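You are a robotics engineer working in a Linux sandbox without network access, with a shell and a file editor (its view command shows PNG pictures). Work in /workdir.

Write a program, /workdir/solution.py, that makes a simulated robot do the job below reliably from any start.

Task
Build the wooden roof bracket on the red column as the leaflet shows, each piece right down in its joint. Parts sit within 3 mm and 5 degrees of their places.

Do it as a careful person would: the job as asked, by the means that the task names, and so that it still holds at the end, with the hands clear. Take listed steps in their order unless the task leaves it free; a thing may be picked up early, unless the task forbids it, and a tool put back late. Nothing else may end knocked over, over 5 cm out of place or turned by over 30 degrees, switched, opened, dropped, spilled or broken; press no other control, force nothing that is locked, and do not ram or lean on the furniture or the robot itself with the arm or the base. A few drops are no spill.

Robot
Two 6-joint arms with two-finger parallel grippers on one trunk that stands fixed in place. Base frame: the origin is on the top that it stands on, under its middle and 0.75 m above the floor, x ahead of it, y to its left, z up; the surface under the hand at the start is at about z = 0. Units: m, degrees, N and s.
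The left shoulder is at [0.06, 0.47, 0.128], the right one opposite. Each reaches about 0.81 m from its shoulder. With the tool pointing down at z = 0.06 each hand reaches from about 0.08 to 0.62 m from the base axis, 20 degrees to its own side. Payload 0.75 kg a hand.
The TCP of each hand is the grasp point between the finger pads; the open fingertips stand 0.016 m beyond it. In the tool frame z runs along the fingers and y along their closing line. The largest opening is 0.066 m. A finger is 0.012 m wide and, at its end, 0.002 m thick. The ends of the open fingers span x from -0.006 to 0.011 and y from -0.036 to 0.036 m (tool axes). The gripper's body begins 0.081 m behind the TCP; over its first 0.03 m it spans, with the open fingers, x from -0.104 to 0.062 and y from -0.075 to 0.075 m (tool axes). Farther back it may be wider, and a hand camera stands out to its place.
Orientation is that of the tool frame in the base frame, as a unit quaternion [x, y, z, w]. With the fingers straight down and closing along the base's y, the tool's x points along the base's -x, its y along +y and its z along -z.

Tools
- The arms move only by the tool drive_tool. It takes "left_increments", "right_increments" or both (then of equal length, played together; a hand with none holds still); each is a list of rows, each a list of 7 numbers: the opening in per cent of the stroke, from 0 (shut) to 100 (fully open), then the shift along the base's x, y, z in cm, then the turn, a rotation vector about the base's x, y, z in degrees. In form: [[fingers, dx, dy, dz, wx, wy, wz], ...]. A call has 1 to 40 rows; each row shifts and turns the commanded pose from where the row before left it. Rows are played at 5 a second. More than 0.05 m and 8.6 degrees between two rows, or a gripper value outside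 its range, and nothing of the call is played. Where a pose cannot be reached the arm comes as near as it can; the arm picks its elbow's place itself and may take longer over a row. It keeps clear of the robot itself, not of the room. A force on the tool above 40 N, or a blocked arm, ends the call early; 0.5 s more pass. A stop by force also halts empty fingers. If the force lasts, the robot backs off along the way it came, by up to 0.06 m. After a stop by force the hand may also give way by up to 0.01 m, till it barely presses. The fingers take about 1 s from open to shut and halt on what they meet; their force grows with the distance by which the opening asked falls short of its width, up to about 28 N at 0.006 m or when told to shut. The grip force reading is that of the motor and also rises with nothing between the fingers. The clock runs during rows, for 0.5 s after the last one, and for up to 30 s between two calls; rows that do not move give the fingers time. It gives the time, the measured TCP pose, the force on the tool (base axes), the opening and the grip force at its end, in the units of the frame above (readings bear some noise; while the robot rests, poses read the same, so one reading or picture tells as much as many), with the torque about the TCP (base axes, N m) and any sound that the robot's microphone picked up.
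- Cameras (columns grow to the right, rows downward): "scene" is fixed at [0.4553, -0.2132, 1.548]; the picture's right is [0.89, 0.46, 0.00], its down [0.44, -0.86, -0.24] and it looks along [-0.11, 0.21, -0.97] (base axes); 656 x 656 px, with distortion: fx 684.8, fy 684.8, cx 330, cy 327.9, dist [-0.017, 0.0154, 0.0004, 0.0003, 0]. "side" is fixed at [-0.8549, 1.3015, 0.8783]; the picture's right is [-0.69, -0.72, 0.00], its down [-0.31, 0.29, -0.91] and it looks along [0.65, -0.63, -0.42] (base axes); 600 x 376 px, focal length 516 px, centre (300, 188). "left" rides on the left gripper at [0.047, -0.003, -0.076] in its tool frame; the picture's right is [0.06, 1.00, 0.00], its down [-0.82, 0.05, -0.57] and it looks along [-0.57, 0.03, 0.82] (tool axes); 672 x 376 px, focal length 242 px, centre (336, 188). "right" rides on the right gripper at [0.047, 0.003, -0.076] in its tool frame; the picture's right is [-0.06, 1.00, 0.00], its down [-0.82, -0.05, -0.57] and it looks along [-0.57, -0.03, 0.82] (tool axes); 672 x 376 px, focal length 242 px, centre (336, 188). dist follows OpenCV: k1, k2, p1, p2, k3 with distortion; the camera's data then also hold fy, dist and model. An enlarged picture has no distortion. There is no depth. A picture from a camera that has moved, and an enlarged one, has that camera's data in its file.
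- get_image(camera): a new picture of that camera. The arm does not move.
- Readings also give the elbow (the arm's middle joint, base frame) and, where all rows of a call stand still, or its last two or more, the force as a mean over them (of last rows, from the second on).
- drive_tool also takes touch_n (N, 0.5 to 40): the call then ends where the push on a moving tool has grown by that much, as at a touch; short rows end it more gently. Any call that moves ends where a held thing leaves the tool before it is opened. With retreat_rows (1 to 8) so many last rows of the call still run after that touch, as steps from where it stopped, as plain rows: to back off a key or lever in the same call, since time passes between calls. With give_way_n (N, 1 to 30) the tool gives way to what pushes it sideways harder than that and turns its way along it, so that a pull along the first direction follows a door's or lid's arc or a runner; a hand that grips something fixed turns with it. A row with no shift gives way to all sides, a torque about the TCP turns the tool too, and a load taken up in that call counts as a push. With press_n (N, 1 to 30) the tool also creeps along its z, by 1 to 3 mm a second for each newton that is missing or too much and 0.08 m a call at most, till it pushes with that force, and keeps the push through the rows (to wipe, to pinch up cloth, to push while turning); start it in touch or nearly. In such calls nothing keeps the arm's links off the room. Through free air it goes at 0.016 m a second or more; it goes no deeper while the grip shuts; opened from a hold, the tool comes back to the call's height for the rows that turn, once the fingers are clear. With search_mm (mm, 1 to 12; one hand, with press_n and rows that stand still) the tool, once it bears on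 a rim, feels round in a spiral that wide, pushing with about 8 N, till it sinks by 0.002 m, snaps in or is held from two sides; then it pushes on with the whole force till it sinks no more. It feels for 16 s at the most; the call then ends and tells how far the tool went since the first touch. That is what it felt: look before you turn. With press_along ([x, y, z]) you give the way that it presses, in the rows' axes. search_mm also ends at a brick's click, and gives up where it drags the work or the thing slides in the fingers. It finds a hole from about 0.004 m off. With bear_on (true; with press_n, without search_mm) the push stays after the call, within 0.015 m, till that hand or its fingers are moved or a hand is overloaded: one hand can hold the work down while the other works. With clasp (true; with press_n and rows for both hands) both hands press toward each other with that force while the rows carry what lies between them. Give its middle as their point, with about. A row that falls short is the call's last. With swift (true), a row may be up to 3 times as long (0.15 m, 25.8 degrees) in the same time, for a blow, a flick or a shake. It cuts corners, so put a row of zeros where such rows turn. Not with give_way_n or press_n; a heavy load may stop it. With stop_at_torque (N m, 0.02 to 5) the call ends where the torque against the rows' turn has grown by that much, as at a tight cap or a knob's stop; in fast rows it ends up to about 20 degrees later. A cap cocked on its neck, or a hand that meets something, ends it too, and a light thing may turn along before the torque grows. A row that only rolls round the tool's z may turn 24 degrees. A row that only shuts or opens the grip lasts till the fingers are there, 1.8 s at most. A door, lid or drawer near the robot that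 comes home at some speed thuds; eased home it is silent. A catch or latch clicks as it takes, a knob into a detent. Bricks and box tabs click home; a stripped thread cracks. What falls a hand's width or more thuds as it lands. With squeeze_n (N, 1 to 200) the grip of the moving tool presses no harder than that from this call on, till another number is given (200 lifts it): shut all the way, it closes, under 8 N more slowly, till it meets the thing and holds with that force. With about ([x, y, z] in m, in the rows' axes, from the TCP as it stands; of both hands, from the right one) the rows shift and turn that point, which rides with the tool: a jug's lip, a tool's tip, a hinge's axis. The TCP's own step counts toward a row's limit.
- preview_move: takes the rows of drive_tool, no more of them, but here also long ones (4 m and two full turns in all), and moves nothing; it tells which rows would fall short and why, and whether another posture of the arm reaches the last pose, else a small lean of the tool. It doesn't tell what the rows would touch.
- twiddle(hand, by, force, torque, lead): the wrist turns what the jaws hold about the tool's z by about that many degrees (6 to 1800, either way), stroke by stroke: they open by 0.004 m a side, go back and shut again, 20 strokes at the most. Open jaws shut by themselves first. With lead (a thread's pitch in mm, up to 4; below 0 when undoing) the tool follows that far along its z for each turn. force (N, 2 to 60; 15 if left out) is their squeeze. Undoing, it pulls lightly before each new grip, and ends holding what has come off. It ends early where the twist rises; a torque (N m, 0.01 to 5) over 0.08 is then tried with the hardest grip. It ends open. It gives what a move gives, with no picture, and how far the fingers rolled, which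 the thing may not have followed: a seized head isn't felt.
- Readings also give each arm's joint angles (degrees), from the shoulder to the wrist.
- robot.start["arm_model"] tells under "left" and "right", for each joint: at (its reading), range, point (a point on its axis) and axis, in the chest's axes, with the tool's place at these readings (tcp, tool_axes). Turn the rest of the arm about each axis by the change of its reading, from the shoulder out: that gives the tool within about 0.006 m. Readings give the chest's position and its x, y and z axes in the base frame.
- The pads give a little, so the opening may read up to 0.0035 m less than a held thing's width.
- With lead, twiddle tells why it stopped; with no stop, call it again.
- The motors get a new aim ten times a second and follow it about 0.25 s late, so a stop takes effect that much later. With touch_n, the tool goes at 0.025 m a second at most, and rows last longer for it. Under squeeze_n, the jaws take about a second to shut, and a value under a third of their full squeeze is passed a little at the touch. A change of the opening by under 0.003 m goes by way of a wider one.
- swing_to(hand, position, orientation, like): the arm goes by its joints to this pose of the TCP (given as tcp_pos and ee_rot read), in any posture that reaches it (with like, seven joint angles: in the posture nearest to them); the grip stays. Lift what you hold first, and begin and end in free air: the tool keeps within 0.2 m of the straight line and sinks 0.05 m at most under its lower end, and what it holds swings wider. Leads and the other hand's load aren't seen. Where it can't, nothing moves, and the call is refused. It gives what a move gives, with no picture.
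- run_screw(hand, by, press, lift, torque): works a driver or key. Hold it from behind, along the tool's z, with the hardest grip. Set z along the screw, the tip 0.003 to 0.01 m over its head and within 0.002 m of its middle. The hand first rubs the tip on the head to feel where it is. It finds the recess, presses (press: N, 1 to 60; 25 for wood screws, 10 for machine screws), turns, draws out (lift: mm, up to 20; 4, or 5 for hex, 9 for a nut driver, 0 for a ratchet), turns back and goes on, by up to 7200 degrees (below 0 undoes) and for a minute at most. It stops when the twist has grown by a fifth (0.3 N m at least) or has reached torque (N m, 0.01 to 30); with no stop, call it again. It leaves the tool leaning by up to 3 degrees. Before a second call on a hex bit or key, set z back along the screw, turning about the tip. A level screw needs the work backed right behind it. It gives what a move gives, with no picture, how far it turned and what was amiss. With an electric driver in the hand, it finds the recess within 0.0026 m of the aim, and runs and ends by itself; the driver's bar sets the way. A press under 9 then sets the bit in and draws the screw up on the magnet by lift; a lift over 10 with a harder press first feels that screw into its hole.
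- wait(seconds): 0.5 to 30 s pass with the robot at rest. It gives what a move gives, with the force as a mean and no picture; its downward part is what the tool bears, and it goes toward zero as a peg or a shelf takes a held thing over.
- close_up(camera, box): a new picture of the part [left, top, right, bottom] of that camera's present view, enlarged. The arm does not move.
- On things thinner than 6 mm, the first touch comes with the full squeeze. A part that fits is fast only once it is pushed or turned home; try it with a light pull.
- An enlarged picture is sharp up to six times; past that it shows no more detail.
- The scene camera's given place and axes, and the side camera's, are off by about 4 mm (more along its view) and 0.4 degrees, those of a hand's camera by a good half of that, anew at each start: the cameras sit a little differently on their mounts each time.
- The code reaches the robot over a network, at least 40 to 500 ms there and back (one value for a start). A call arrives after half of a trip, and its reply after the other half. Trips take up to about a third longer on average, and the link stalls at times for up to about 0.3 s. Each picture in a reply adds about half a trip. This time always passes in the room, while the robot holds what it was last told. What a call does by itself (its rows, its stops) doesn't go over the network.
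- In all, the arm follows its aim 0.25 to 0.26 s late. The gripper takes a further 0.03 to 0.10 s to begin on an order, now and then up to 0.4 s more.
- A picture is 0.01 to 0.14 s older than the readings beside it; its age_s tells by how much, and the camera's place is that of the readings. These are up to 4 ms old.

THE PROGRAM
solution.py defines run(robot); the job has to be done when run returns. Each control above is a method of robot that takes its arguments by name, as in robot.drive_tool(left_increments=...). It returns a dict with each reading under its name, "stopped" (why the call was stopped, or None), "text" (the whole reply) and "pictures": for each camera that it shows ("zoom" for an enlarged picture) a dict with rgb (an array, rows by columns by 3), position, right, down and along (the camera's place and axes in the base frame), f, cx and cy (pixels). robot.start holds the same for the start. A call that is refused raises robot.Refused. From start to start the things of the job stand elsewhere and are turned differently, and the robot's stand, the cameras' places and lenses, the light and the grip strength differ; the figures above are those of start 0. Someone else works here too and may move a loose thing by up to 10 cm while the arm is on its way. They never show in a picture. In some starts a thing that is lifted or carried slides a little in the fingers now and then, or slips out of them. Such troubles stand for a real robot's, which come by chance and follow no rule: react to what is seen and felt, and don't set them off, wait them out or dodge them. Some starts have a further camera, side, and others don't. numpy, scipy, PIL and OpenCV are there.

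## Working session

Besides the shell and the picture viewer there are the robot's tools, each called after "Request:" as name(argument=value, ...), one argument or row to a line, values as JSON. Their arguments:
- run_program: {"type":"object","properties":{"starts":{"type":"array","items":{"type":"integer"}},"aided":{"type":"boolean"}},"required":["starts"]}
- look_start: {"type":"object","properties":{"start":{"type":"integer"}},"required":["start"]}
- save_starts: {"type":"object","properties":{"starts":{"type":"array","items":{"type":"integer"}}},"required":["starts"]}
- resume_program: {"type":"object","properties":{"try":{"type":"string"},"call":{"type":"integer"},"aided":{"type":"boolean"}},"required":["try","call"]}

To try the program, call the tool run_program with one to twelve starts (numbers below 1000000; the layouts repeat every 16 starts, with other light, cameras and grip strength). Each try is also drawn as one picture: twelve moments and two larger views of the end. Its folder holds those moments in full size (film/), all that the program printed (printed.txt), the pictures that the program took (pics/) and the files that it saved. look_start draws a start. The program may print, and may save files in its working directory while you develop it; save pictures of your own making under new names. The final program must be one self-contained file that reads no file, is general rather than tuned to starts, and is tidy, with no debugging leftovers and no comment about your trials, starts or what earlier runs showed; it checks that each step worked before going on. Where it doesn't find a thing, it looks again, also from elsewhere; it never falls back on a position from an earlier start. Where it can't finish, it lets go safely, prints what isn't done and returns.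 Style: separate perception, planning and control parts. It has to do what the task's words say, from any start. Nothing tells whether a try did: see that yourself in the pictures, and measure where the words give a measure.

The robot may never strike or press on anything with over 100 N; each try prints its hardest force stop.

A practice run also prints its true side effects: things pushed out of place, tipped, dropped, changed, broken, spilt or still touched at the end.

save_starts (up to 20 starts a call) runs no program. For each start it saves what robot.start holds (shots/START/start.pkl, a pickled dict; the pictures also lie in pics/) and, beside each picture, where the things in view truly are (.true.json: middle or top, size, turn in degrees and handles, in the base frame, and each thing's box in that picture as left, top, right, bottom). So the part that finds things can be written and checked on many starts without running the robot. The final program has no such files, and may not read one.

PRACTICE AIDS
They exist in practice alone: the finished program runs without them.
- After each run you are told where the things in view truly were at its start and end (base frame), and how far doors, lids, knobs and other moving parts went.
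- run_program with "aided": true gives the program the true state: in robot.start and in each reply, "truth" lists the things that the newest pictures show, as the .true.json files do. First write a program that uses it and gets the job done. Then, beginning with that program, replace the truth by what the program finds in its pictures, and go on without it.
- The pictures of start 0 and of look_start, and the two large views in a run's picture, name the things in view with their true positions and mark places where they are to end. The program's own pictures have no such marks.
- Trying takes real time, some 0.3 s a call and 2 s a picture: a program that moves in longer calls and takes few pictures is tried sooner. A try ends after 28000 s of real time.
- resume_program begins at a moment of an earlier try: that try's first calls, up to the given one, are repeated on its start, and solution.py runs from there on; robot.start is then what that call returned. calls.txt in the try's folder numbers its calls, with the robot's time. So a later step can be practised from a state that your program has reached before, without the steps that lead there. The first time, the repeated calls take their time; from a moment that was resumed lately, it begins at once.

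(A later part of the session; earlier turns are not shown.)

```bash
cd /workdir && sed -n 941,1380p solution.py
```

```text
        return rows.reshape(len(points), 6 * len(self.bodies))

    def _measure(self, view, outline, reach, by_colour):
        picture, camera = view.picture, view.camera
        points, world = outline.points(), camera.world
        pixels, depth = picture.project(points, world)
        offsets, found = (colour_steps if by_colour else contrast_steps)(picture, outline, pixels, reach)
        usable = outline.border & (outline.colour < STONE) if by_colour else np.ones(len(outline), bool)
        points, depth, normal, owner = points[found], depth[found], outline.normal[found], outline.owner[found]
        inward = -np.sum(normal * (pixels[found] - picture.centre), axis=1) / picture.f
        gradients = np.c_[normal, inward] @ world[:3, :3].T * (picture.f / depth)[:, None]
        rows = -self._jacobian(points, gradients, camera)
        for index in np.unique(owner):
            own = owner == index
            rows[own] += self._jacobian(points[own], gradients[own], outline.bodies[index])
        # The points of one edge share its errors, so that a long edge counts for little more than a short one.
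        _, edge, count = np.unique(outline.edge[found], return_inverse=True, return_counts=True)
        slack = np.where(outline.colour[found] == STONE, 0.4, np.where(outline.border[found], 0.06, 0.12)) * MM
        shared = (slack * picture.f / depth) ** 2 + (1.0 if by_colour else 0.15) ** 2
        weights = 1 / (0.4 ** 2 + shared * count[edge] / 2)
        marks = np.c_[outline.owner, outline.distinct * np.bincount(outline.edge)[outline.edge] ** -0.5]
        return rows, offsets[found], weights, marks[found], marks[usable]


def register(mover, views, bodies, reach):
    """Shifts a body, and all that it carries, to where the colours' borders best match the pictures."""
    steps = np.linspace(-reach, reach, 13)
    shifts = np.array(box(steps, steps, steps))
    scores = np.ones(len(shifts))
    for view in views:
        outline = Outline(view, bodies, 20)
        signs = np.array([(mover in body.chain()) - (mover in view.camera.chain()) for body in bodies])[outline.owner]
        for colour, paint in view.picture.paints.items():
            own = outline.border & (outline.colour == colour) & (signs != 0)
            if own.any():
                points = outline.points()[own] + shifts[:, None] * signs[own, None]
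                pixels, depth = view.picture.project(points, view.camera.world)
                across = outline.normal[own] * (reach / 7 * view.picture.f / depth)[..., None]
                scores += np.sum(sample(paint, pixels - across) - sample(paint, pixels + across), axis=1)
    best = shifts[np.argmax(scores * (1 - 0.25 * np.sum(shifts ** 2, axis=1) / reach ** 2))]
    mover.local = nudged(mover.local, np.r_[best @ mover.world[:3, :3], 0, 0, 0])


# ---------------------------------------------------------------------------------------------
# Finding things without knowing where they are
# ---------------------------------------------------------------------------------------------

MID_LEVEL = 14 * MM


def stitched(tiles):
    """One picture's data from close-ups of the same camera."""
    f = min(tile['f'] for tile in tiles)
    corners = [(np.array([[0, 0], tile['rgb'].shape[1::-1]]) - [tile['cx'], tile['cy']]) * f / tile['f']
               for tile in tiles]
    low, high = np.floor(np.min(corners, axis=(0, 1))), np.ceil(np.max(corners, axis=(0, 1)))
    rgb = np.zeros((*(high - low).astype(int)[::-1], 3), np.uint8)
    for tile, corner in zip(tiles, corners):
        scale = f / tile['f']
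        warp = np.c_[np.eye(2) * scale, corner[0] - low + (scale - 1) / 2]
        cv2.warpAffine(np.asarray(tile['rgb']), warp, rgb.shape[1::-1], rgb, cv2.INTER_LINEAR, cv2.BORDER_TRANSPARENT)
    return dict(tiles[0], rgb=rgb, f=f, cx=-low[0], cy=-low[1])


def table_grey(view):
    """The tint that the table has in this camera."""
    points = np.dstack([AREA, np.zeros(AREA.shape[:2])])[30:270:2, 40:-40:2]
    pixels = view.project(points)
    inside = view.picture.contains(pixels)
    light, tint = sample(view.picture.smooth, pixels).mean(2)[inside], sample(view.picture.tints, pixels)[inside]
    return np.median(tint[light > 0.55 * np.percentile(light, 85)], axis=0)


def fill_hull(image, points, value):
    """Fills the convex hull of points, given as (column, row)."""
    fixed = np.round(np.clip(points, -2e4, 2e4) * 16).astype(np.int32)
    cv2.fillConvexPoly(image, cv2.convexHull(fixed), value, cv2.LINE_8, 4)


def grown(mask, cells):
    return cv2.dilate(mask.astype(np.uint8), np.ones((2 * cells + 1,) * 2, np.uint8)) > 0


def footprint(bodies):
    """The cells under these bodies."""
    mask = np.zeros(AREA.shape[:2], np.uint8)
    for body in bodies:
        fill_hull(mask, to_cells(apply(body.world, body.solid.corners))[:, ::-1], 1)
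    return mask > 0


def cut_off(corners, level):
    """The corners of what is below a level of a convex lump."""
    low, high = corners[corners[:, 2] <= level, None], corners[corners[:, 2] > level]
    crossings = low + (high - low) * (level - low[..., 2:]) / (high[:, 2:] - low[..., 2:])
    return np.vstack([low[:, 0], crossings.reshape(-1, 3)])


class Overhead:
    """A view redrawn as a map, cell by cell as in AREA, of what lies at about the given level."""

    def __init__(self, view, known, level=MID_LEVEL):
        self.view, self.level = view, level
        points = np.dstack([AREA, np.full(AREA.shape[:2], level)])
        pixels = view.project(points)
        steep = norm(points - view.origin, axis=2) < 2 * (view.origin[2] - level)
        self.light = sample(view.picture.smooth, pixels).mean(2)
        self.open = view.picture.contains(pixels, 2) & steep & ~self.covered(known + view.screens)
        self.paints = {colour: sample(paint, pixels) * self.open for colour, paint in view.picture.paints.items()}
        table = np.percentile(self.light[self.open], 60) if self.open.any() else 0.0
        self.lit = self.open & (self.light > 0.3 * table)

    @property
    def coloured(self):
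        return sum(self.paints.values()) > 0.5

    def shadow(self, points):
        """Where the points seem to lie on the map."""
        origin = self.view.origin
        return origin + (points - origin) * (origin[2] - self.level) / np.maximum(origin[2] - points[:, 2:], 0.01)

    def covered(self, bodies):
        mask = np.zeros(AREA.shape[:2], np.uint8)
        for body in bodies:
            for lump in body.solid.lumps:
                corners = cut_off(apply(body.world, lump), self.view.origin[2] - 0.02)
                if len(corners):
                    fill_hull(mask, to_cells(self.shadow(corners))[:, ::-1], 1)
        return grown(mask, 1)

    def stamp(self, kind, frame, centre, half):
        """The silhouette of a piece, in a square of cells round a centre."""
        image = np.zeros((2 * half + 1, 2 * half + 1), np.float32)
        for lump in itertools.compress(kind.solid.lumps, kind.solid.colours == kind.colour):
            fill_hull(image, (self.shadow(apply(frame, lump))[:, 1::-1] - centre[1::-1]) / CELL + half, 1.0)
        return image

    def guesses(self, blob, kind, toppled):
        """For each way that the piece may lie: how well its best place explains the blob, and the piece there."""
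        evidence = np.where(blob, self.paints[kind.colour], -1.0 * (self.lit & ~self.coloured)).astype(np.float32)
        cells = np.argwhere(blob)
        low, high = cells.min(0), cells.max(0) + 1
        centre = np.r_[AREA_LOW + cells.mean(0) * CELL, 0.0]
        half = int(1.6 * kind.solid.radius / CELL)
        room = half if kind.solid.high[2] > 50 * MM else 0
        patch = np.pad(evidence, half + room)[low[0]:high[0] + 2 * (half + room), low[1]:high[1] + 2 * (half + room)]
        for number, rest in enumerate(kind.rests(toppled)):
            period = 2 * np.pi / (1 if number else kind.symmetry)
            for yaw in np.linspace(0, period, int(period * kind.solid.radius / (6 * MM)) + 1, endpoint=False):
                frame = pose(centre + 2 * MM * UP, rot_z(yaw)) @ rest
                stamp = self.stamp(kind, frame, centre, half)
                scores = cv2.matchTemplate(patch, stamp, cv2.TM_CCORR)
                best = np.array(np.unravel_index(scores.argmax(), scores.shape))
                shift = np.r_[AREA_LOW + (low + best - room) * CELL, 0.0] - centre
                yield scores.max() - 0.1 * stamp.sum(), Piece(kind, shifted(frame, shift))

    def ends_agree(self, bar, kinds):
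        """Whether a bar does not go on beyond its ends. They may be hidden if it is the longest of these kinds."""
        longest = max(kinds, key=lambda kind: kind.solid.radius)
        for end in (-1, 1):
            beyond = box(end * (bar.solid.high[0] + np.arange(6, 15, 2) * MM), (-3 * MM, 3 * MM), [11 * MM])
            cells = np.round(to_cells(self.shadow(apply(bar.world, beyond)))).astype(int)
            cells = tuple(np.clip(cells, 0, np.array(self.lit.shape) - 1).T)
            painted = self.paints[bar.kind.colour][cells] > 0.5
            if np.mean(painted if bar.kind is longest else painted | ~self.lit[cells]) > 0.5:
                return False
        return True

    def stands_out(self, piece):
        """Whether a piece is more than a patch of something larger of its colour."""
        inner = grown(self.covered([piece]), 1)
        return self.paints[piece.kind.colour][grown(inner, 4) & ~inner].mean() < 0.4

    def propped(self, piece):
        """Ways in which a piece that is seen about there may lean on something."""
        steepest = 25 * DEG * np.array([1, min(1.0, 35 * MM / piece.solid.radius), 0])
        ray, heading = piece.middle - self.view.origin, rot_z(yaw_of(piece.world))
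        for way in [np.zeros(3)] + [rot_z(angle)[0] for angle in np.arange(6) * 60 * DEG]:
            frame = pose(piece.middle, to_matrix(heading @ (way * steepest))) @ pose(-piece.middle) @ piece.world
            lowest = apply(frame, piece.solid.corners)[:, 2].min()
            yield Piece(piece.kind, shifted(frame, ray * (3 * MM - lowest) / ray[2]))

    def identify(self, blob, kinds, known, toppled, slack):
        """The piece that a blob shows, if its edges and its colour bear it out."""
        view = View(self.view.picture, self.view.camera, self.view.screens + known)

        def ranked(pieces, rise, tilt, stages):
            fits = (Fit().free(piece, (0.01, 0.01, rise), (tilt, tilt, 10 * DEG)) for piece in pieces)
            shares = [fit.run([view], fit.bodies, stages).share(*fit.bodies) for fit in fits]
            return sorted(zip(shares, pieces), key=lambda each: 0.1 * (tilt_of(each[1].world) > 45 * DEG) - each[0])

        guesses = [guess for kind in kinds for guess in self.guesses(blob, kind, toppled)]
        top = max(score for score, _ in guesses)
        if top <= 0:
            return None
        likely = [piece for score, piece in guesses if score > (0.7 if piece.solid.radius < 50 * MM else 0.92) * top]
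        options = ranked(likely, slack * MM, slack * DEG / 2, FINE)
        share, best = options[0]
        for count in (7, 3) if toppled else ():
            if share < 0.75:
                leaning = [each for _, piece in options[:count] for each in self.propped(piece)]
                options = ranked(leaning, 4 * slack * MM, 15 * DEG, MEDIUM[:2] + FINE)
                share, best = max((share, best), (options[0][0] - 0.12, options[0][1]), key=lambda each: each[0])
        if share < 0.45 or np.prod(view.cover(best, [])) < 0.6 or not self.stands_out(best):
            return None
        return best if not best.kind.is_bar or self.ends_agree(best, kinds) else None

    def find(self, wanted, known, toppled=False, slack=1.0):
        """The pieces that lie in full sight, at most so many of each kind as are wanted.

        They are wiped off the map. Slack grows with the doubt about the camera's pose.
        """
        found = []
        for colour, paint in self.paints.items():
            untried = paint > 0.5
            while kinds := [kind for kind in wanted - Counter(piece.kind for piece in found) if kind.colour == colour]:
                joined = cv2.morphologyEx(untried.astype(np.uint8), cv2.MORPH_CLOSE, np.ones((3, 3), np.uint8))
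                labels = cv2.connectedComponents(joined)[1]
                sizes = np.bincount(labels[untried], minlength=1)
                if sizes.max() * CELL ** 2 < (20 * MM) ** 2:
                    break
                blob = untried & (labels == sizes.argmax())
                piece = self.identify(blob, kinds, known + found, toppled, slack)
                if piece:
                    found.append(piece)
                    blob = self.covered([piece])
                    for each in self.paints.values():
                        each[blob] = 0
                untried &= ~blob
        return found

    def hints(self, colours):
        """Where one of these colours shows in a patch that is not too large for a piece."""
        patches = sum((self.paints[colour] for colour in colours), np.zeros_like(self.light)) > 0.5
        patches = cv2.morphologyEx(patches.astype(np.uint8), cv2.MORPH_OPEN, np.ones((3, 3), np.uint8)) > 0
        labels = cv2.connectedComponents(grown(patches, 2).astype(np.uint8))[1]
        return patches & (np.bincount(labels.ravel()) * CELL ** 2 < 0.015)[labels]

    def steps(self):
        """Where the brightness changes abruptly, as it does at a tray's rim."""
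        light = np.log(self.light + 5)
        return cv2.morphologyEx(light, cv2.MORPH_GRADIENT, np.ones((3, 3), np.uint8)) > 0.17


def find_trays(view, known):
    """The trays: each has a rim that is lighter than what lies on either side of it."""
    overhead, trays = Overhead(view, known, TRAYS[0].high[2]), []
    light = np.log(overhead.light + 5)
    for solid in TRAYS:
        usable = overhead.lit & ~grown(footprint(trays), 2)
        sides, margin = [], int(solid.radius / CELL) + 1
        for axis, sign in itertools.product((0, 1), (-1, 1)):
            outside, inside = (np.roll(light, sign * cells, axis) for cells in (-3, 2))
            ridge = np.clip(light - outside, -0.05, 0.15) + np.clip(light - inside, -0.05, 0.1)
            line = np.roll(np.c_[np.full(20, sign), np.linspace(-0.9, 0.9, 20)], axis, 1) * (solid.high[:2] - 2 * MM)
            sides.append((np.pad(ridge * usable, margin), line))
        best_score, best = 0.1, None
        for yaw in np.arange(-25, 26) * DEG:
            scores = np.mean([sum(ridge[i:i + light.shape[0], j:j + light.shape[1]]
                                  for i, j in np.round(line @ rot_z(yaw)[:2, :2].T / CELL).astype(int) + margin)
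                              / len(line) for ridge, line in sides], axis=0)
            if scores.max() > best_score:
                place = AREA[np.unravel_index(scores.argmax(), scores.shape)]
                best_score, best = scores.max(), Body(pose((*place, 0), rot_z(yaw)), solid)
        trays += filter(None, [best])
    return trays


def find_leaflet(view):
    """The leaflet: the outline of a leaning sheet that is lighter inside, with print on it."""
    light = np.log(view.picture.smooth.mean(2) + 5)
    pixel = norm(view.origin - [0.5, 0, 0.1]) / view.picture.f
    paper = cv2.GaussianBlur(light, (0, 0), 2 * MM / pixel)
    ink = cv2.GaussianBlur(np.minimum(np.abs(light - paper), 0.2), (0, 0), 12 * MM / pixel)
    shares = np.linspace(0.03, 0.97, 10)[:, None]
    rim = np.vstack([SHEET[i - 1] + shares * (SHEET[i] - SHEET[i - 1]) for i in range(4)])
    inward = np.repeat([unit(SHEET[(i + 1) % 4] - SHEET[i]) for i in range(4)], len(shares), axis=0)
    face = SHEET.mean(0) + 0.6 * (rim - SHEET.mean(0))

    def scores(places, yaw, width):
        def at(image, points):
            return sample(image, view.project(places[:, None] + points @ rot_z(yaw).T))
        step = np.clip(at(paper, rim + width * inward) - at(paper, rim - width * inward), -0.1, 0.2)
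        return step.mean(1) + 2 * at(ink, face).mean(1)

    best = np.array([0.55, 0.1, 0.0])
    for reach, step in (((0.2, 0.4, 30 * DEG), 8 * MM), ((0.012, 0.012, 3 * DEG), 2 * MM)):
        xs, ys = (np.arange(-extent, extent, step) for extent in reach[:2])
        places = np.array(box(best[0] + xs, best[1] + ys, [0.0]))
        yaws = best[2] + np.arange(-reach[2], reach[2], step / 0.25)
        table = np.array([scores(places, yaw, step + 2 * MM) for yaw in yaws])
        turn, place = np.unravel_index(table.argmax(), table.shape)
        best = np.r_[places[place, :2], yaws[turn]]
    return Body(pose((*best[:2], 0), rot_z(best[2])), LEAFLET)


# ---------------------------------------------------------------------------------------------
# Looking: takes pictures and keeps the model in step with them
# ---------------------------------------------------------------------------------------------

BORNE_OUT = 0.4  # the share of a piece's edges that has to be found
CLEARLY = 0.65   # the share that leaves no doubt about its pose


class Eyes:
    def __init__(self, robot, site):
        self.robot, self.site = robot, site
        self.lenses = {name: Picture(robot.start['pictures'][name]) for name in SIDES + ('scene',)}
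        self.greys = {name: table_grey(View(lens, Body(lens.camera), [])) for name, lens in self.lenses.items()}
        self.interest = np.zeros(AREA.shape[:2], np.float32)  # how likely each cell is to hold a missing piece
        self.searched = []      # the spots looked at since, each with the camera's place
        self.refuted = []       # pieces that a hand did not find as the scene camera showed them
        self.disturbed = False  # once a piece has been lost, it may lie on its side
        self.due = True         # whether the table has to be looked over before the work goes on

    def close_up(self, camera, low, high):
        corners = np.round(np.r_[low, high]).astype(int).tolist()
        return self.robot.close_up(camera=camera, box=corners)['pictures']['zoom']

    def shoot(self, hand, spot=None, radius=np.inf):
        """A view from a hand's camera, enlarged to a ball round the spot."""
        lens = self.lenses[hand.side]
        centre, depth = (lens.centre, 1.0) if spot is None else lens.project(spot, hand.camera.world)
        size = lens.size * np.clip(2 * radius * lens.f / depth / lens.size[1], 0.2, 1.0)
        low = np.clip(centre - size / 2, 0, lens.size - size)
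        picture = Picture(self.close_up(hand.side, low, low + size), self.greys[hand.side])
        return View(picture, hand.camera, [body for body in self.site.screens() if body is not hand.palm])

    def fingers_view(self, hand):
        """A view of the hand's own fingertips, and these as bodies that stay as they are now."""
        tips = [Body(body.local, solid_from_mm(finger(sign)[:1]), hand.tool) for sign, body in hand.fingers.items()]
        roots = [Body(body.local, solid_from_mm(finger(sign)[1:], spacing=None), hand.tool)
                 for sign, body in hand.fingers.items()]
        view = self.shoot(hand, hand.tool.world[:3, 3], 25 * MM + hand.opening / 3)
        return View(view.picture, view.camera, roots), tips

    @staticmethod
    def calibrate(hand, view, tips):
        """Finds where the camera really sits on the hand."""
        fit = Fit().free(hand.camera, 3 * MM, 0.2 * DEG, home=hand.mount)
        fit.run([view], tips, ((20, False), (14, False), (8, False), (4, False), (2, False)))
        return fit.share(*tips) > 0.5

    # Finding what is missing

    def lose(self, piece, fallen=False):
        """Forgets where a piece is; it is first sought near its last place."""
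        if piece in self.site.loose:
            self.site.loose.remove(piece)
        self.refuted += [] if fallen else [piece]
        self.disturbed = True
        self.suspect(piece.world[:2, 3], 0.25 if fallen else 0.1)

    def start_afresh(self):
        self.refuted, self.disturbed = [], True
        self.suspect()

    def lose_bracket(self):
        self.site.located = False
        self.suspect(self.site.column.world[:2, 3], 0.15)

    def suspect(self, centre=(0.3, 0.1), spread=np.inf):
        self.interest = 1 / (1 + (norm(AREA - centre, axis=2) / spread) ** 4)
        self.searched, self.due = self.searched[-4:], True

    def survey(self):
        """Looks over the table with the scene camera, close-up by close-up."""
        site, lens = self.site, self.lenses['scene']
        cells = AREA[self.interest * site.workspace() > 0.05][::7]
        pixels = np.vstack([lens.project(np.c_[cells, np.full(len(cells), z)], lens.camera)[0] for z in (0.0, 0.2)])
        size = lens.size * 0.35
        corners = np.array(list(itertools.product(*np.linspace((0, 0), lens.size - size, 3).T)))
        tiles = [self.close_up('scene', low, low + size) for low in corners
                 if np.all((pixels > low) & (pixels < low + size), axis=1).any()]
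        if tiles:
            picture = Picture(stitched(tiles), self.greys['scene'])
            view = View(picture, Body(picture.camera), site.screens() + site.held)
            if not site.leaflet:
                site.leaflet = find_leaflet(view)
                site.trays = find_trays(view, [site.leaflet])
            if len(site.built) > 1 and not site.located:
                self.find_bracket(view, site.loose + [site.leaflet], 1.0)
                site.located = True  # if it is nowhere as a whole, a part of it has fallen
            self.forget_absent(view)
            self.refuted = [piece for piece in self.refuted if view.cover(piece, [])[1] > 0.7]
            view.screens += self.refuted
            self.take_in(view, 1.0)

    def forget_absent(self, view):
        """Forgets the pieces that are no longer where they were, on the table or on the bracket."""
        site = self.site

        def is_gone(piece):
            seen, agree = view.cover(piece, [each for each in site.built if each is not piece] + [site.leaflet])
            return seen > 0.6 and agree < 0.4

        site.loose = [piece for piece in site.loose if not is_gone(piece)]
        for seat in site.seats[:0:-1]:
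            if seat.piece and is_gone(seat.piece):
                site.vacate(seat)
                self.disturbed = True

    def search(self, hand, spot):
        """Looks for missing pieces with a hand's camera: closely at a spot, and all round it."""
        wide = self.look([hand], spot, np.inf, [hand]).views[0]
        if self.disturbed:
            radius = 0.15 if any(kind.is_bar for kind in self.site.missing()) else 0.07
            self.take_in(self.shoot(hand, spot, radius), 4.0)
        self.take_in(wide, 4.0)

    def take_in(self, view, slack):
        site = self.site
        known = site.loose + [site.leaflet]
        if not site.located:
            self.find_bracket(view, known, slack)
        known += site.built * site.located
        overhead, wanted = Overhead(view, known), site.missing() - Counter([COLUMN])
        found = overhead.find(wanted, known, self.disturbed, slack)
        for piece in found:
            piece.local = site.resting(piece)
        site.loose += found
        pieces = grown(overhead.covered(site.loose), 4)
        self.interest[overhead.lit | pieces | grown(footprint([site.leaflet] + site.built[:site.located]), 4)] = 0
        self.interest[overhead.hints({kind.colour for kind in site.missing()}) & ~pieces] = 6
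        self.interest *= site.workspace()
        site.rough[overhead.open] = (overhead.steps() | overhead.coloured | ~overhead.lit)[overhead.open]
        site.rough[pieces] = 0

    def find_bracket(self, view, known, slack):
        """Finds the column, together with what is built on it."""
        site = self.site
        above, kind = site.built[1:], COLUMN
        if above:
            back = inverse(site.column.world)
            lumps = [(apply(back @ piece.world, lump), colour) for piece in site.built
                     for lump, colour in zip(piece.solid.lumps, piece.solid.colours)]
            kind = Kind('bracket', Solid(lumps), ([WOOD] + [p.kind.colour for p in above if p.kind.is_bar])[-1], 1)
        level = kind.solid.high[2] - MID_LEVEL
        for piece in Overhead(view, known, level).find(Counter([kind]), known, slack=slack):
            yaw = yaw_of(piece.world) if above else 90 * DEG + wrap(yaw_of(piece.world), 90 * DEG)
```

```bash
cd /workdir && sed -n 1381,1800p solution.py
```

```text
            site.seats[0].piece, site.located = site.column or piece, True
            site.column.local = pose(piece.world[:3, 3] * [1, 1, 0], rot_z(yaw))

    # Following what is known

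    def near(self, spot):
        pieces = self.site.built + self.site.loose
        return [piece for piece in pieces if norm(piece.middle - spot) < piece.solid.radius + 0.16]

    def look(self, hands, spot, radius, fresh=(), needed=(), share=BORNE_OUT):
        """Fits the hands and the pieces round a spot to what these hands' cameras see.

        The fresh hands have come far since their last look. If one of the needed groups of pieces
        is not borne out, the model stays as it was and the result is None.
        """
        views = [self.shoot(hand, spot, radius) for hand in hands]
        held = [hand.held for hand in hands if hand.held]
        pieces = self.near(spot)
        restore = snapshot(pieces + held + [hand.tool for hand in hands])
        for hand, view in zip(hands, views):
            if hand in fresh and pieces:
                if hand.held:
                    register(hand.held, [view], [hand.held], 6 * MM)
                register(hand.tool, [view], pieces + held, 30 * MM)
                self.fit([hand], [view], pieces + held, COARSE[:4], fresh)
        fit = self.fit(hands, views, pieces + held, MEDIUM, fresh)
        if any(fit.share(*group) < share for group in needed):
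            restore()
            return None
        if needed and list(fresh) == hands[:1] == hands:
            excess = hands[0].excess()
            for body in {hands[0].tool, needed[0][0].chain()[-1]}:
                body.local = excess @ body.local
        for hand in hands:
            hand.note_sighting()
        return fit

    def inspect(self, hands, piece, radius, others=()):
        """Fits a piece freely. It is also tried in other poses, and stays in one if that explains more edges."""
        views = [self.shoot(hand, piece.middle, radius) for hand in hands]
        pieces = self.near(piece.middle) + [hand.held for hand in hands if hand.held]
        bodies = pieces + [hand.tool for hand in hands]
        restore, outcomes = snapshot(bodies), []
        for guess in [piece.world, *others]:
            restore()
            piece.local = guess if piece.carrier is None else inverse(piece.carrier.world) @ guess
            fit = self.fit(hands, views, pieces, MEDIUM, unsure=piece)
            favour = 4 * (not outcomes) + 3 * (tilt_of(piece.world) < 10 * DEG)
            outcomes.append((fit.evidence[piece] + favour, fit, snapshot(bodies)))
        _, fit, take_up = max(outcomes, key=lambda outcome: outcome[0])
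        take_up()
        for hand in hands:
            hand.note_sighting()
        return fit

    def is_turned_over(self, hand, piece, radius):
        """Whether a loose piece lies on another face than it seemed to; the model is then put right."""
        before, restore = piece.world, snapshot([piece, hand.tool])
        self.inspect([hand], piece, radius, [before @ turn for turn in piece.kind.turnovers])
        if norm(step_between(before, piece.world)[3:]) > 45 * DEG:
            return True
        restore()
        hand.note_sighting()
        return False

    def look_in_hand(self, hand):
        """Finds how the held piece lies in the fingers, even if it has slid or swung round the pads."""
        piece = hand.held
        view = self.shoot(hand, hand.tool.world[:3, 3], 70 * MM if piece.kind.is_bar else 42 * MM)
        before, outcomes = piece.local, []
        for swing in np.array([0, -12, 12, -25, 25, -40, 40]) * DEG:
            piece.local = pose(PAD, rot_y(swing)) @ pose(-PAD) @ before
            register(piece, [view], [piece], 10 * MM if swing else 6 * MM)
            piece.local[1, 3] -= apply(piece.local, piece.kind.core)[1]
            fit = Fit().free(piece, np.array([3, 1, 3]) * MM, np.array([2, 6, 2]) * DEG, hand.tool.world[:3, :3])
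            outcomes.append((fit.run([view], [piece], COARSE).share(piece) - 0.1 * abs(swing), fit, piece.local))
            if outcomes[0][0] > 0.7:
                break
        share, fit, local = max(outcomes, key=lambda outcome: outcome[0])
        piece.local = local if share > BORNE_OUT else before
        return fit

    def fit(self, hands, views, bodies, stages, fresh=(), unsure=None):
        fit = Fit()
        for hand in hands:
            doubt = 1.0 if hand in fresh else 0.3
            fit.free(hand.tool, 8 * MM * doubt, 2.5 * DEG * doubt)
            if hand.held:
                fit.free(hand.held, np.array([2, 0.4, 2]) * MM, np.array([0.7, 3, 0.7]) * DEG, hand.tool.world[:3, :3])
        for seat in self.site.seats[1:]:
            if seat.piece in bodies and seat.piece is not unsure:
                fit.free(seat.piece, seat.play[:3], seat.play[3:], seat.piece.world[:3, :3], seat.home)
        for piece in bodies:
            if piece is unsure:
                fit.free(piece, 4 * MM, 6 * DEG)
            elif piece in self.site.loose:
                tilt = 0.4 if tilt_of(piece.world) < 4 * DEG else 3
                fit.free(piece, 2 * MM, np.array([tilt, tilt, 3]) * DEG, home=self.site.resting(piece))
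        return fit.run(views, bodies, stages)


# =============================================================================================
# Planning
# =============================================================================================

LEANS = np.array([-24, -12, 0, 10, 20, 30, 40]) * DEG
STANDOFF = 55 * MM                 # how far from a piece the hand stops to look
WIDE_STANDOFF = 85 * MM            # the same, for a piece in the other hand
MARGIN = 32 * MM                   # the room kept on the way from place to place
RELAY_COST = 6.0                   # of putting a piece down and taking it up again


def finger_skin(opening):
    return np.vstack([solid.skin + (0, sign * opening / 2, 0) for sign, solid in FINGERS.items()])


class Obstacles:
    """All that one hand has to keep clear of: now, or when the turn of a later seat has come."""

    def __init__(self, site, hand, without=(), other_hand=False, by=None, give=0.0):
        other = site.other(hand)
        to_come = [Body(site.target(seat), seat.kind.solid) for seat in site.empty[:site.empty.index(by) if by else 0]]
        bounds = [Body(np.eye(4), OUTSKIRTS), Body(pose((site.depth, 0, 0)), WALL)]
        berths = dict.fromkeys(site.built + to_come + bounds, 0.0) | dict.fromkeys(site.loose, -give)
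        berths |= dict.fromkeys(site.trays, -min(give, 2 * MM))
        berths |= dict.fromkeys(filter(None, [site.leaflet]), 15 * MM - 3 * give)
        berths |= dict.fromkeys(filter(None, (other.bodies + [other.held]) * other_hand), 15 * MM)
        for body in site.fixtures:  # the robot keeps away from itself, going by its readings
            solid = POLE if body.solid is POLE else ARM_BASE_ROOM
            berths[Body(shifted(body.world, hand.drift), solid)] = 15 * MM - give
        self.hand = hand
        self.items = [(body.solid, inverse(body.world), berth) for body, berth in berths.items() if body not in without]
        corners = [apply(inverse(back), solid.corners) for solid, back, _ in self.items]
        self.lows, self.highs = np.array([c.min(0) for c in corners]), np.array([c.max(0) for c in corners])

    def room_round(self, points, enough):
        """How far the points are from everything, up to enough."""
        low, high = points.min(0) - enough - 15 * MM, points.max(0) + enough + 15 * MM
        for index in np.nonzero(np.all((self.lows < high) & (self.highs > low), axis=1))[0]:
            solid, back, berth = self.items[index]
            local, reach = apply(back, points), max(enough, 0) + berth
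            near = local[np.all((local > solid.low - reach) & (local < solid.high + reach), axis=1)]
            if len(near):
                enough = min(enough, solid.gap(near).min() - berth)
        return enough

    def room(self, joints, enough, opening=None, with_held=True):
        """How far the arm is from everything at these joint angles, up to enough."""
        hand = self.hand
        _, forearm, reading = hand.kinematics.frames(joints)
        tool, fingers = hand.corrected(reading), finger_skin(hand.opening if opening is None else opening)
        clouds = [apply(tool, fingers), apply(tool, PALM.skin), apply(forearm, LINK.skin[::2])]
        if with_held and hand.held:
            clouds.append(apply(tool @ hand.held.local, hand.held.solid.skin))
        for cloud in clouds:
            enough = self.room_round(cloud, min(enough, cloud[:, 2].min() + 4 * MM))
        return enough


# ---------------------------------------------------------------------------------------------
# Postures and paths
# ---------------------------------------------------------------------------------------------

def strain(hand, joints):
    """How awkward a posture is; infinite if it is out of reach."""
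    leeway = hand.kinematics.leeway(joints)
    if leeway < 0:
        return np.inf
    reach = norm(hand.kinematics.tool(joints)[:2, 3] - hand.kinematics.shoulder[:2])
    tried = sum(2 * np.exp(-(norm(joints - failed) / 0.3) ** 2) for failed in hand.failures)
    return 0.1 / (leeway + 0.05) + 2 * reach ** 2 + 0.05 * joints[3] ** 2 + 0.03 * joints[5] ** 2 + tried


def swung_up(hand, joints, height):
    """The posture with the tool so much higher, by the shoulder alone."""
    joints = joints.copy()
    level = hand.kinematics.tool(joints)[2, 3] + height
    for _ in range(3):
        place = hand.kinematics.tool(joints)[:3, 3]
        joints[SHOULDER] += (level - place[2]) / min(-0.1, hand.kinematics.jacobian(joints, place)[2, SHOULDER])
    return joints


def lifted(hand, joints, height):
    """The posture with the tool straight above where it is, or as near to that as the arm reaches."""
    straight = hand.joints_for(shifted(hand.tool_at(joints), height * UP))
    return straight if hand.kinematics.leeway(straight) > 0 else swung_up(hand, joints, height)


def standing_off(tool, distance=STANDOFF):
    return tool @ pose(-distance * UP)


def drawn_in(hand, heading, height=0.27):
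    """A posture with the hand high and near its own shoulder."""
    return hand.kinematics.joints(tool_pose(hand.base.world[:3, 3] + rot_z(heading) @ (0.3, 0, height), heading))


def way_out(obstacles, joints):
    """Short steps, each to where there is most room, that lead out of a tight spot."""
    hand, route = obstacles.hand, [joints]
    steps = [0.03 * UP] + [rot_z(heading) @ (0.025, 0, 0.012) for heading in np.arange(8) * 45 * DEG]
    while len(route) < 7 and obstacles.room(route[-1], MARGIN) < MARGIN:
        options = [hand.joints_for(shifted(hand.tool_at(route[-1]), step)) for step in steps]
        options = [each for each in options if hand.kinematics.leeway(each) > 0] + [swung_up(hand, route[-1], 0.03)]
        route.append(max(options, key=lambda each: obstacles.room(each, 2 * MARGIN)))
    return route[1:]


def length_of(*route):
    """About how far the hand goes through these postures."""
    return norm(np.diff(route, axis=0) * (0.55, 0.55, 0.45, 0.2, 0.25, 0.13), axis=1).sum()


def grow_route(is_open, starts, goals):
    """Lets two trees of routes grow towards random postures and towards each other, till they meet."""
    random = np.random.default_rng(0)
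    for turn in range(400):
        ends = (starts[0][0], goals[0][0])
        aim = random.normal(random.uniform(np.min(ends, 0), np.max(ends, 0)), np.array([25, 20, 25, 25, 25, 30]) * DEG)
        tips = []
        for tree in (starts, goals)[::(-1) ** turn]:
            route = min(tree, key=lambda each: length_of(each[-1], aim))
            for step in np.linspace(route[-1], aim, int(length_of(route[-1], aim) / 0.06) + 2)[1:]:
                if not is_open(route[-1], step):
                    break
                route = route + [step]
                tree.append(route)
            aim = route[-1]
            tips.append(route)
        if np.allclose(tips[0][-1], tips[1][-1]):
            whole = (tips[0] + tips[1][::-1])[::(-1) ** turn]
            route = [0]
            while route[-1] < len(whole) - 1:
                later = range(len(whole) - 1, route[-1] + 1, -1)
                route.append(next((index for index in later if is_open(whole[route[-1]], whole[index])), route[-1] + 1))
            return [whole[index] for index in route]
    return None


def plan_path(site, hand, goal, thorough=False):
    """Joint angles that lead to the goal, or None. The room kept grows with the distance from a tight end."""
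    obstacles, start = Obstacles(site, hand, other_hand=True), hand.joints
    ends = [(hand.tool_at(joints)[:3, 3], obstacles.room(joints, MARGIN) - 3 * MM) for joints in (start, goal)]
    if ends[1][1] < 0:
        return None
    least_leeway = min(-3 * DEG, hand.kinematics.leeway(start) - DEG)
    growth, verdicts = 0.1 if thorough else 0.2, {}

    def is_free(joints):
        place = hand.tool_at(joints)[:3, 3]
        need = min(MARGIN, *(room + growth * norm(place - end) for end, room in ends))
        return hand.kinematics.leeway(joints) > least_leeway and obstacles.room(joints, need) >= need

    def is_open(first, second):
        key = (first.tobytes(), second.tobytes())
        if key not in verdicts:
            shares = np.linspace(1, 0, int(length_of(first, second) / 0.015) + 1, endpoint=False)
            verdicts[key] = all(is_free(first + share * (second - first)) for share in np.r_[shares[::4], shares])
        return verdicts[key]

    def climbs(end):
        """Open routes from an end up into free air."""
        firsts = [[end, lifted(hand, end, 0.04)], [end, *way_out(obstacles, end)]]
        routes = [[end]] + firsts + [first + [rise(hand, first[-1], height)] for first in firsts
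                                     for rise in (swung_up, lifted) for height in (0.07, 0.16)]
        return [route for route in routes if all(itertools.starmap(is_open, zip(route, route[1:])))]

    ups, downs = climbs(start), climbs(goal)
    inward = [[np.r_[drawn_in(hand, end[WAIST], 0.3)[:5], end[5]]] for end in (start, goal)]
    for middles in ([[]], inward + [inward[0] + inward[1]]):
        routes = [up + middle + down[::-1] for up in ups for middle in middles for down in downs]
        for route in sorted(routes, key=lambda each: length_of(*each)):
            if all(itertools.starmap(is_open, zip(route, route[1:]))):
                return route
    return grow_route(is_open, ups, downs) if thorough else None


# ---------------------------------------------------------------------------------------------
# Grasps
# ---------------------------------------------------------------------------------------------

@dataclass
class Manner:
    """How the hand comes at a piece."""
    cost: float
    spare: float         # by how much the fingers are wider open than the piece
    askew: bool = False  # whether it may come turned against the piece's faces
    give: float = 0.0    # how far it may nudge the neighbours

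    def opening(self, kind, hold):
        return min(2 * np.abs(between_fingers(kind, hold)[:, 1]).max() + self.spare, STROKE)


EASY, NARROW = Manner(0.0, 18 * MM), Manner(2.0, 11 * MM)
MANNERS = (EASY, NARROW, Manner(7.0, 14 * MM, True), Manner(12.0, 8 * MM, give=3 * MM),
           Manner(16.0, 11 * MM, True, 6 * MM), Manner(25.0, 7 * MM, give=8 * MM))


def between_fingers(kind, hold):
    """The points of a piece that are beside the fingertips, in the tool's frame."""
    points = apply(inverse(hold), kind.solid.skin)
    return points[np.abs(points[:, 0] - PAD[0]) < 16 * MM]


def holds(kind):
    """The ways to hold a piece: the tool's pose in its frame, and a cost."""
    for (x, z, heading, cost), lean in itertools.product(kind.grips, LEANS):
        axes = tool_pose((0, 0, 0), heading * DEG, lean)[:3, :3]
        yield pose(np.array([x, 0, z]) * MM - axes @ PAD, axes), cost + 1.2 * (lean - 5 * DEG) ** 2


def odd_holds(piece):
    """More ways to hold a piece that has toppled or is hemmed in, each with a cost."""
    kind = piece.kind
    if kind.is_bar:
        spots = np.linspace(20 * MM, kind.solid.high[0] - 19 * MM, 4)
        closings, spots = (rot_x(90 * DEG), rot_x(-90 * DEG)), np.r_[spots, -spots]
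    elif tilt_of(piece.world) > 10 * DEG:
        closings, spots = (rot_z(90 * DEG),), [0.0]
    else:
        return
    for closing, pitch, x in itertools.product((np.eye(3), *closings), np.arange(0, 360, 15) * DEG, spots):
        axes = closing @ rot_y(pitch)
        downward = -piece.world[2, :3] @ axes[:, 2]
        if downward > 0.6:
            yield pose(kind.core + (x, 0, 0) - axes @ (PAD + 3.5 * MM * UP), axes), 5 - 4 * downward + 8 * abs(x)


def askew(kind, hold):
    """Ways to come at a piece that is hemmed in; the closing fingers turn it into about this hold."""
    pad, heading = apply(hold, PAD), np.cross(hold[:3, 1], UP)
    ways = ((0, -14, 14, -27, 27), (0, -12, 12), (0, -6, 6)) if kind is SMALL else ([0], (-20, -12, 12, 20), [0])
    for yaw, roll, slide in itertools.product(*ways):
        if abs(yaw) < 20 or not slide:
            turn = rot_z(yaw * DEG) @ to_matrix(roll * DEG * heading)
            yield (pose(pad + slide * MM * turn @ heading, turn) @ pose(-pad) @ hold,
                   0.07 * abs(yaw) + 0.2 * abs(roll) + 0.08 * abs(slide))


@dataclass
class Reach:
    """A hand with a piece at some place: the cost, the piece's pose, and the tool's pose in the piece's frame."""
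    cost: float
    hand: Hand = None
    frame: np.ndarray = None
    hold: np.ndarray = None
    piece: Piece = None
    manner: Manner = None

    def __bool__(self):
        return bool(np.isfinite(self.cost))

    def __lt__(self, other):
        return self.cost < other.cost


def best_reach(obstacles, kind, frame, hold, manner=EASY, gate=None):
    """The best of the ways in which a hand can have this hold on a piece: on the table, or under a gate."""
    hand, best, opening = obstacles.hand, Reach(np.inf), manner.opening(kind, hold)
    for turned in kind.alike(frame):
        tool = turned @ hold
        joints = hand.joints_for(tool)
        cost = strain(hand, joints)
        if cost < best.cost:
            before = hand.joints_for(shifted(tool, gate * UP) if gate else standing_off(tool))
            before = swung_up(hand, before, 40 * MM) if gate else before
            cost = max(cost, strain(hand, before))
        if cost < best.cost:
            room = obstacles.room(joints, 12 * MM, opening, with_held=False)
            for later in np.linspace(joints, before, 3)[1:] if room > 1.5 * MM else ():
                room = min(room, obstacles.room(later, 16 * MM, opening, with_held=False) - 4 * MM)
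            if room > 1.5 * MM:
                best = min(best, Reach(cost + 3 * MM / room, hand, turned, hold))
    return best


def delivery(obstacles, target, seat, hold):
    """How a hand can bring a piece to its seat. It must not hold it by an edge, and has to see the joint."""
    by_edge = np.any(np.abs(apply(hold, PAD)[:2]) > seat.kind.solid.high[:2] - 5 * MM)
    _, down, ahead = apply(inverse(hold @ obstacles.hand.camera.local), -45 * MM * UP)
    if by_edge or abs(down) > 0.75 * ahead:
        return Reach(np.inf)
    return best_reach(obstacles, seat.kind, target, hold, gate=seat.gates[0])


def plan_delivery(site, hand, seat):
    return delivery(Obstacles(site, hand), site.target(seat), seat, inverse(hand.held.local))


def deliveries(site, seat):
    """For each hand and each hold: how it can bring a piece to the seat."""
    options, target = [], site.target(seat)
    for hand in site.hands:
        obstacles = Obstacles(site, hand, by=seat)
        for hold, cost in holds(seat.kind):
            reach = delivery(obstacles, target, seat, hold)
            options.append(Reach(reach.cost + cost, hand, reach.frame, hold))
    return options


def best_pick(site, seat, pieces):
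    """Which of these pieces to take for the seat, by which hand and how; it may have to be taken anew on the way."""
    onward, options = deliveries(site, seat), []
    for manner, piece, hand in itertools.product(MANNERS, pieces, site.hands):
        obstacles = Obstacles(site, hand, [piece], give=manner.give)
        base_cost = manner.cost + 8 * min(0.25, norm(piece.middle - site.column.middle))
        own = [each for each in onward if each.hand is hand and seat is site.empty[0]]
        for (hold, cost), direct in itertools.zip_longest([*holds(seat.kind), *odd_holds(piece)], own):
            cost = base_cost + (direct.cost if direct else RELAY_COST + cost + min(onward).cost)
            options += [(Reach(cost + extra, hand, None, approach, piece, manner), obstacles, hold, bool(direct))
                        for approach, extra in (askew(seat.kind, hold) if manner.askew else [(hold, 0.0)])]
    best, relays = Reach(np.inf), 0
    for option, obstacles, hold, direct in sorted(options, key=lambda each: each[0]):
        if not option < best or relays > 20:
            break
        reach = best_reach(obstacles, seat.kind, option.piece.world, option.hold, option.manner)
        option.cost, option.frame = option.cost + reach.cost / 2, reach.frame
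        if option < best:
            relays += not direct
```

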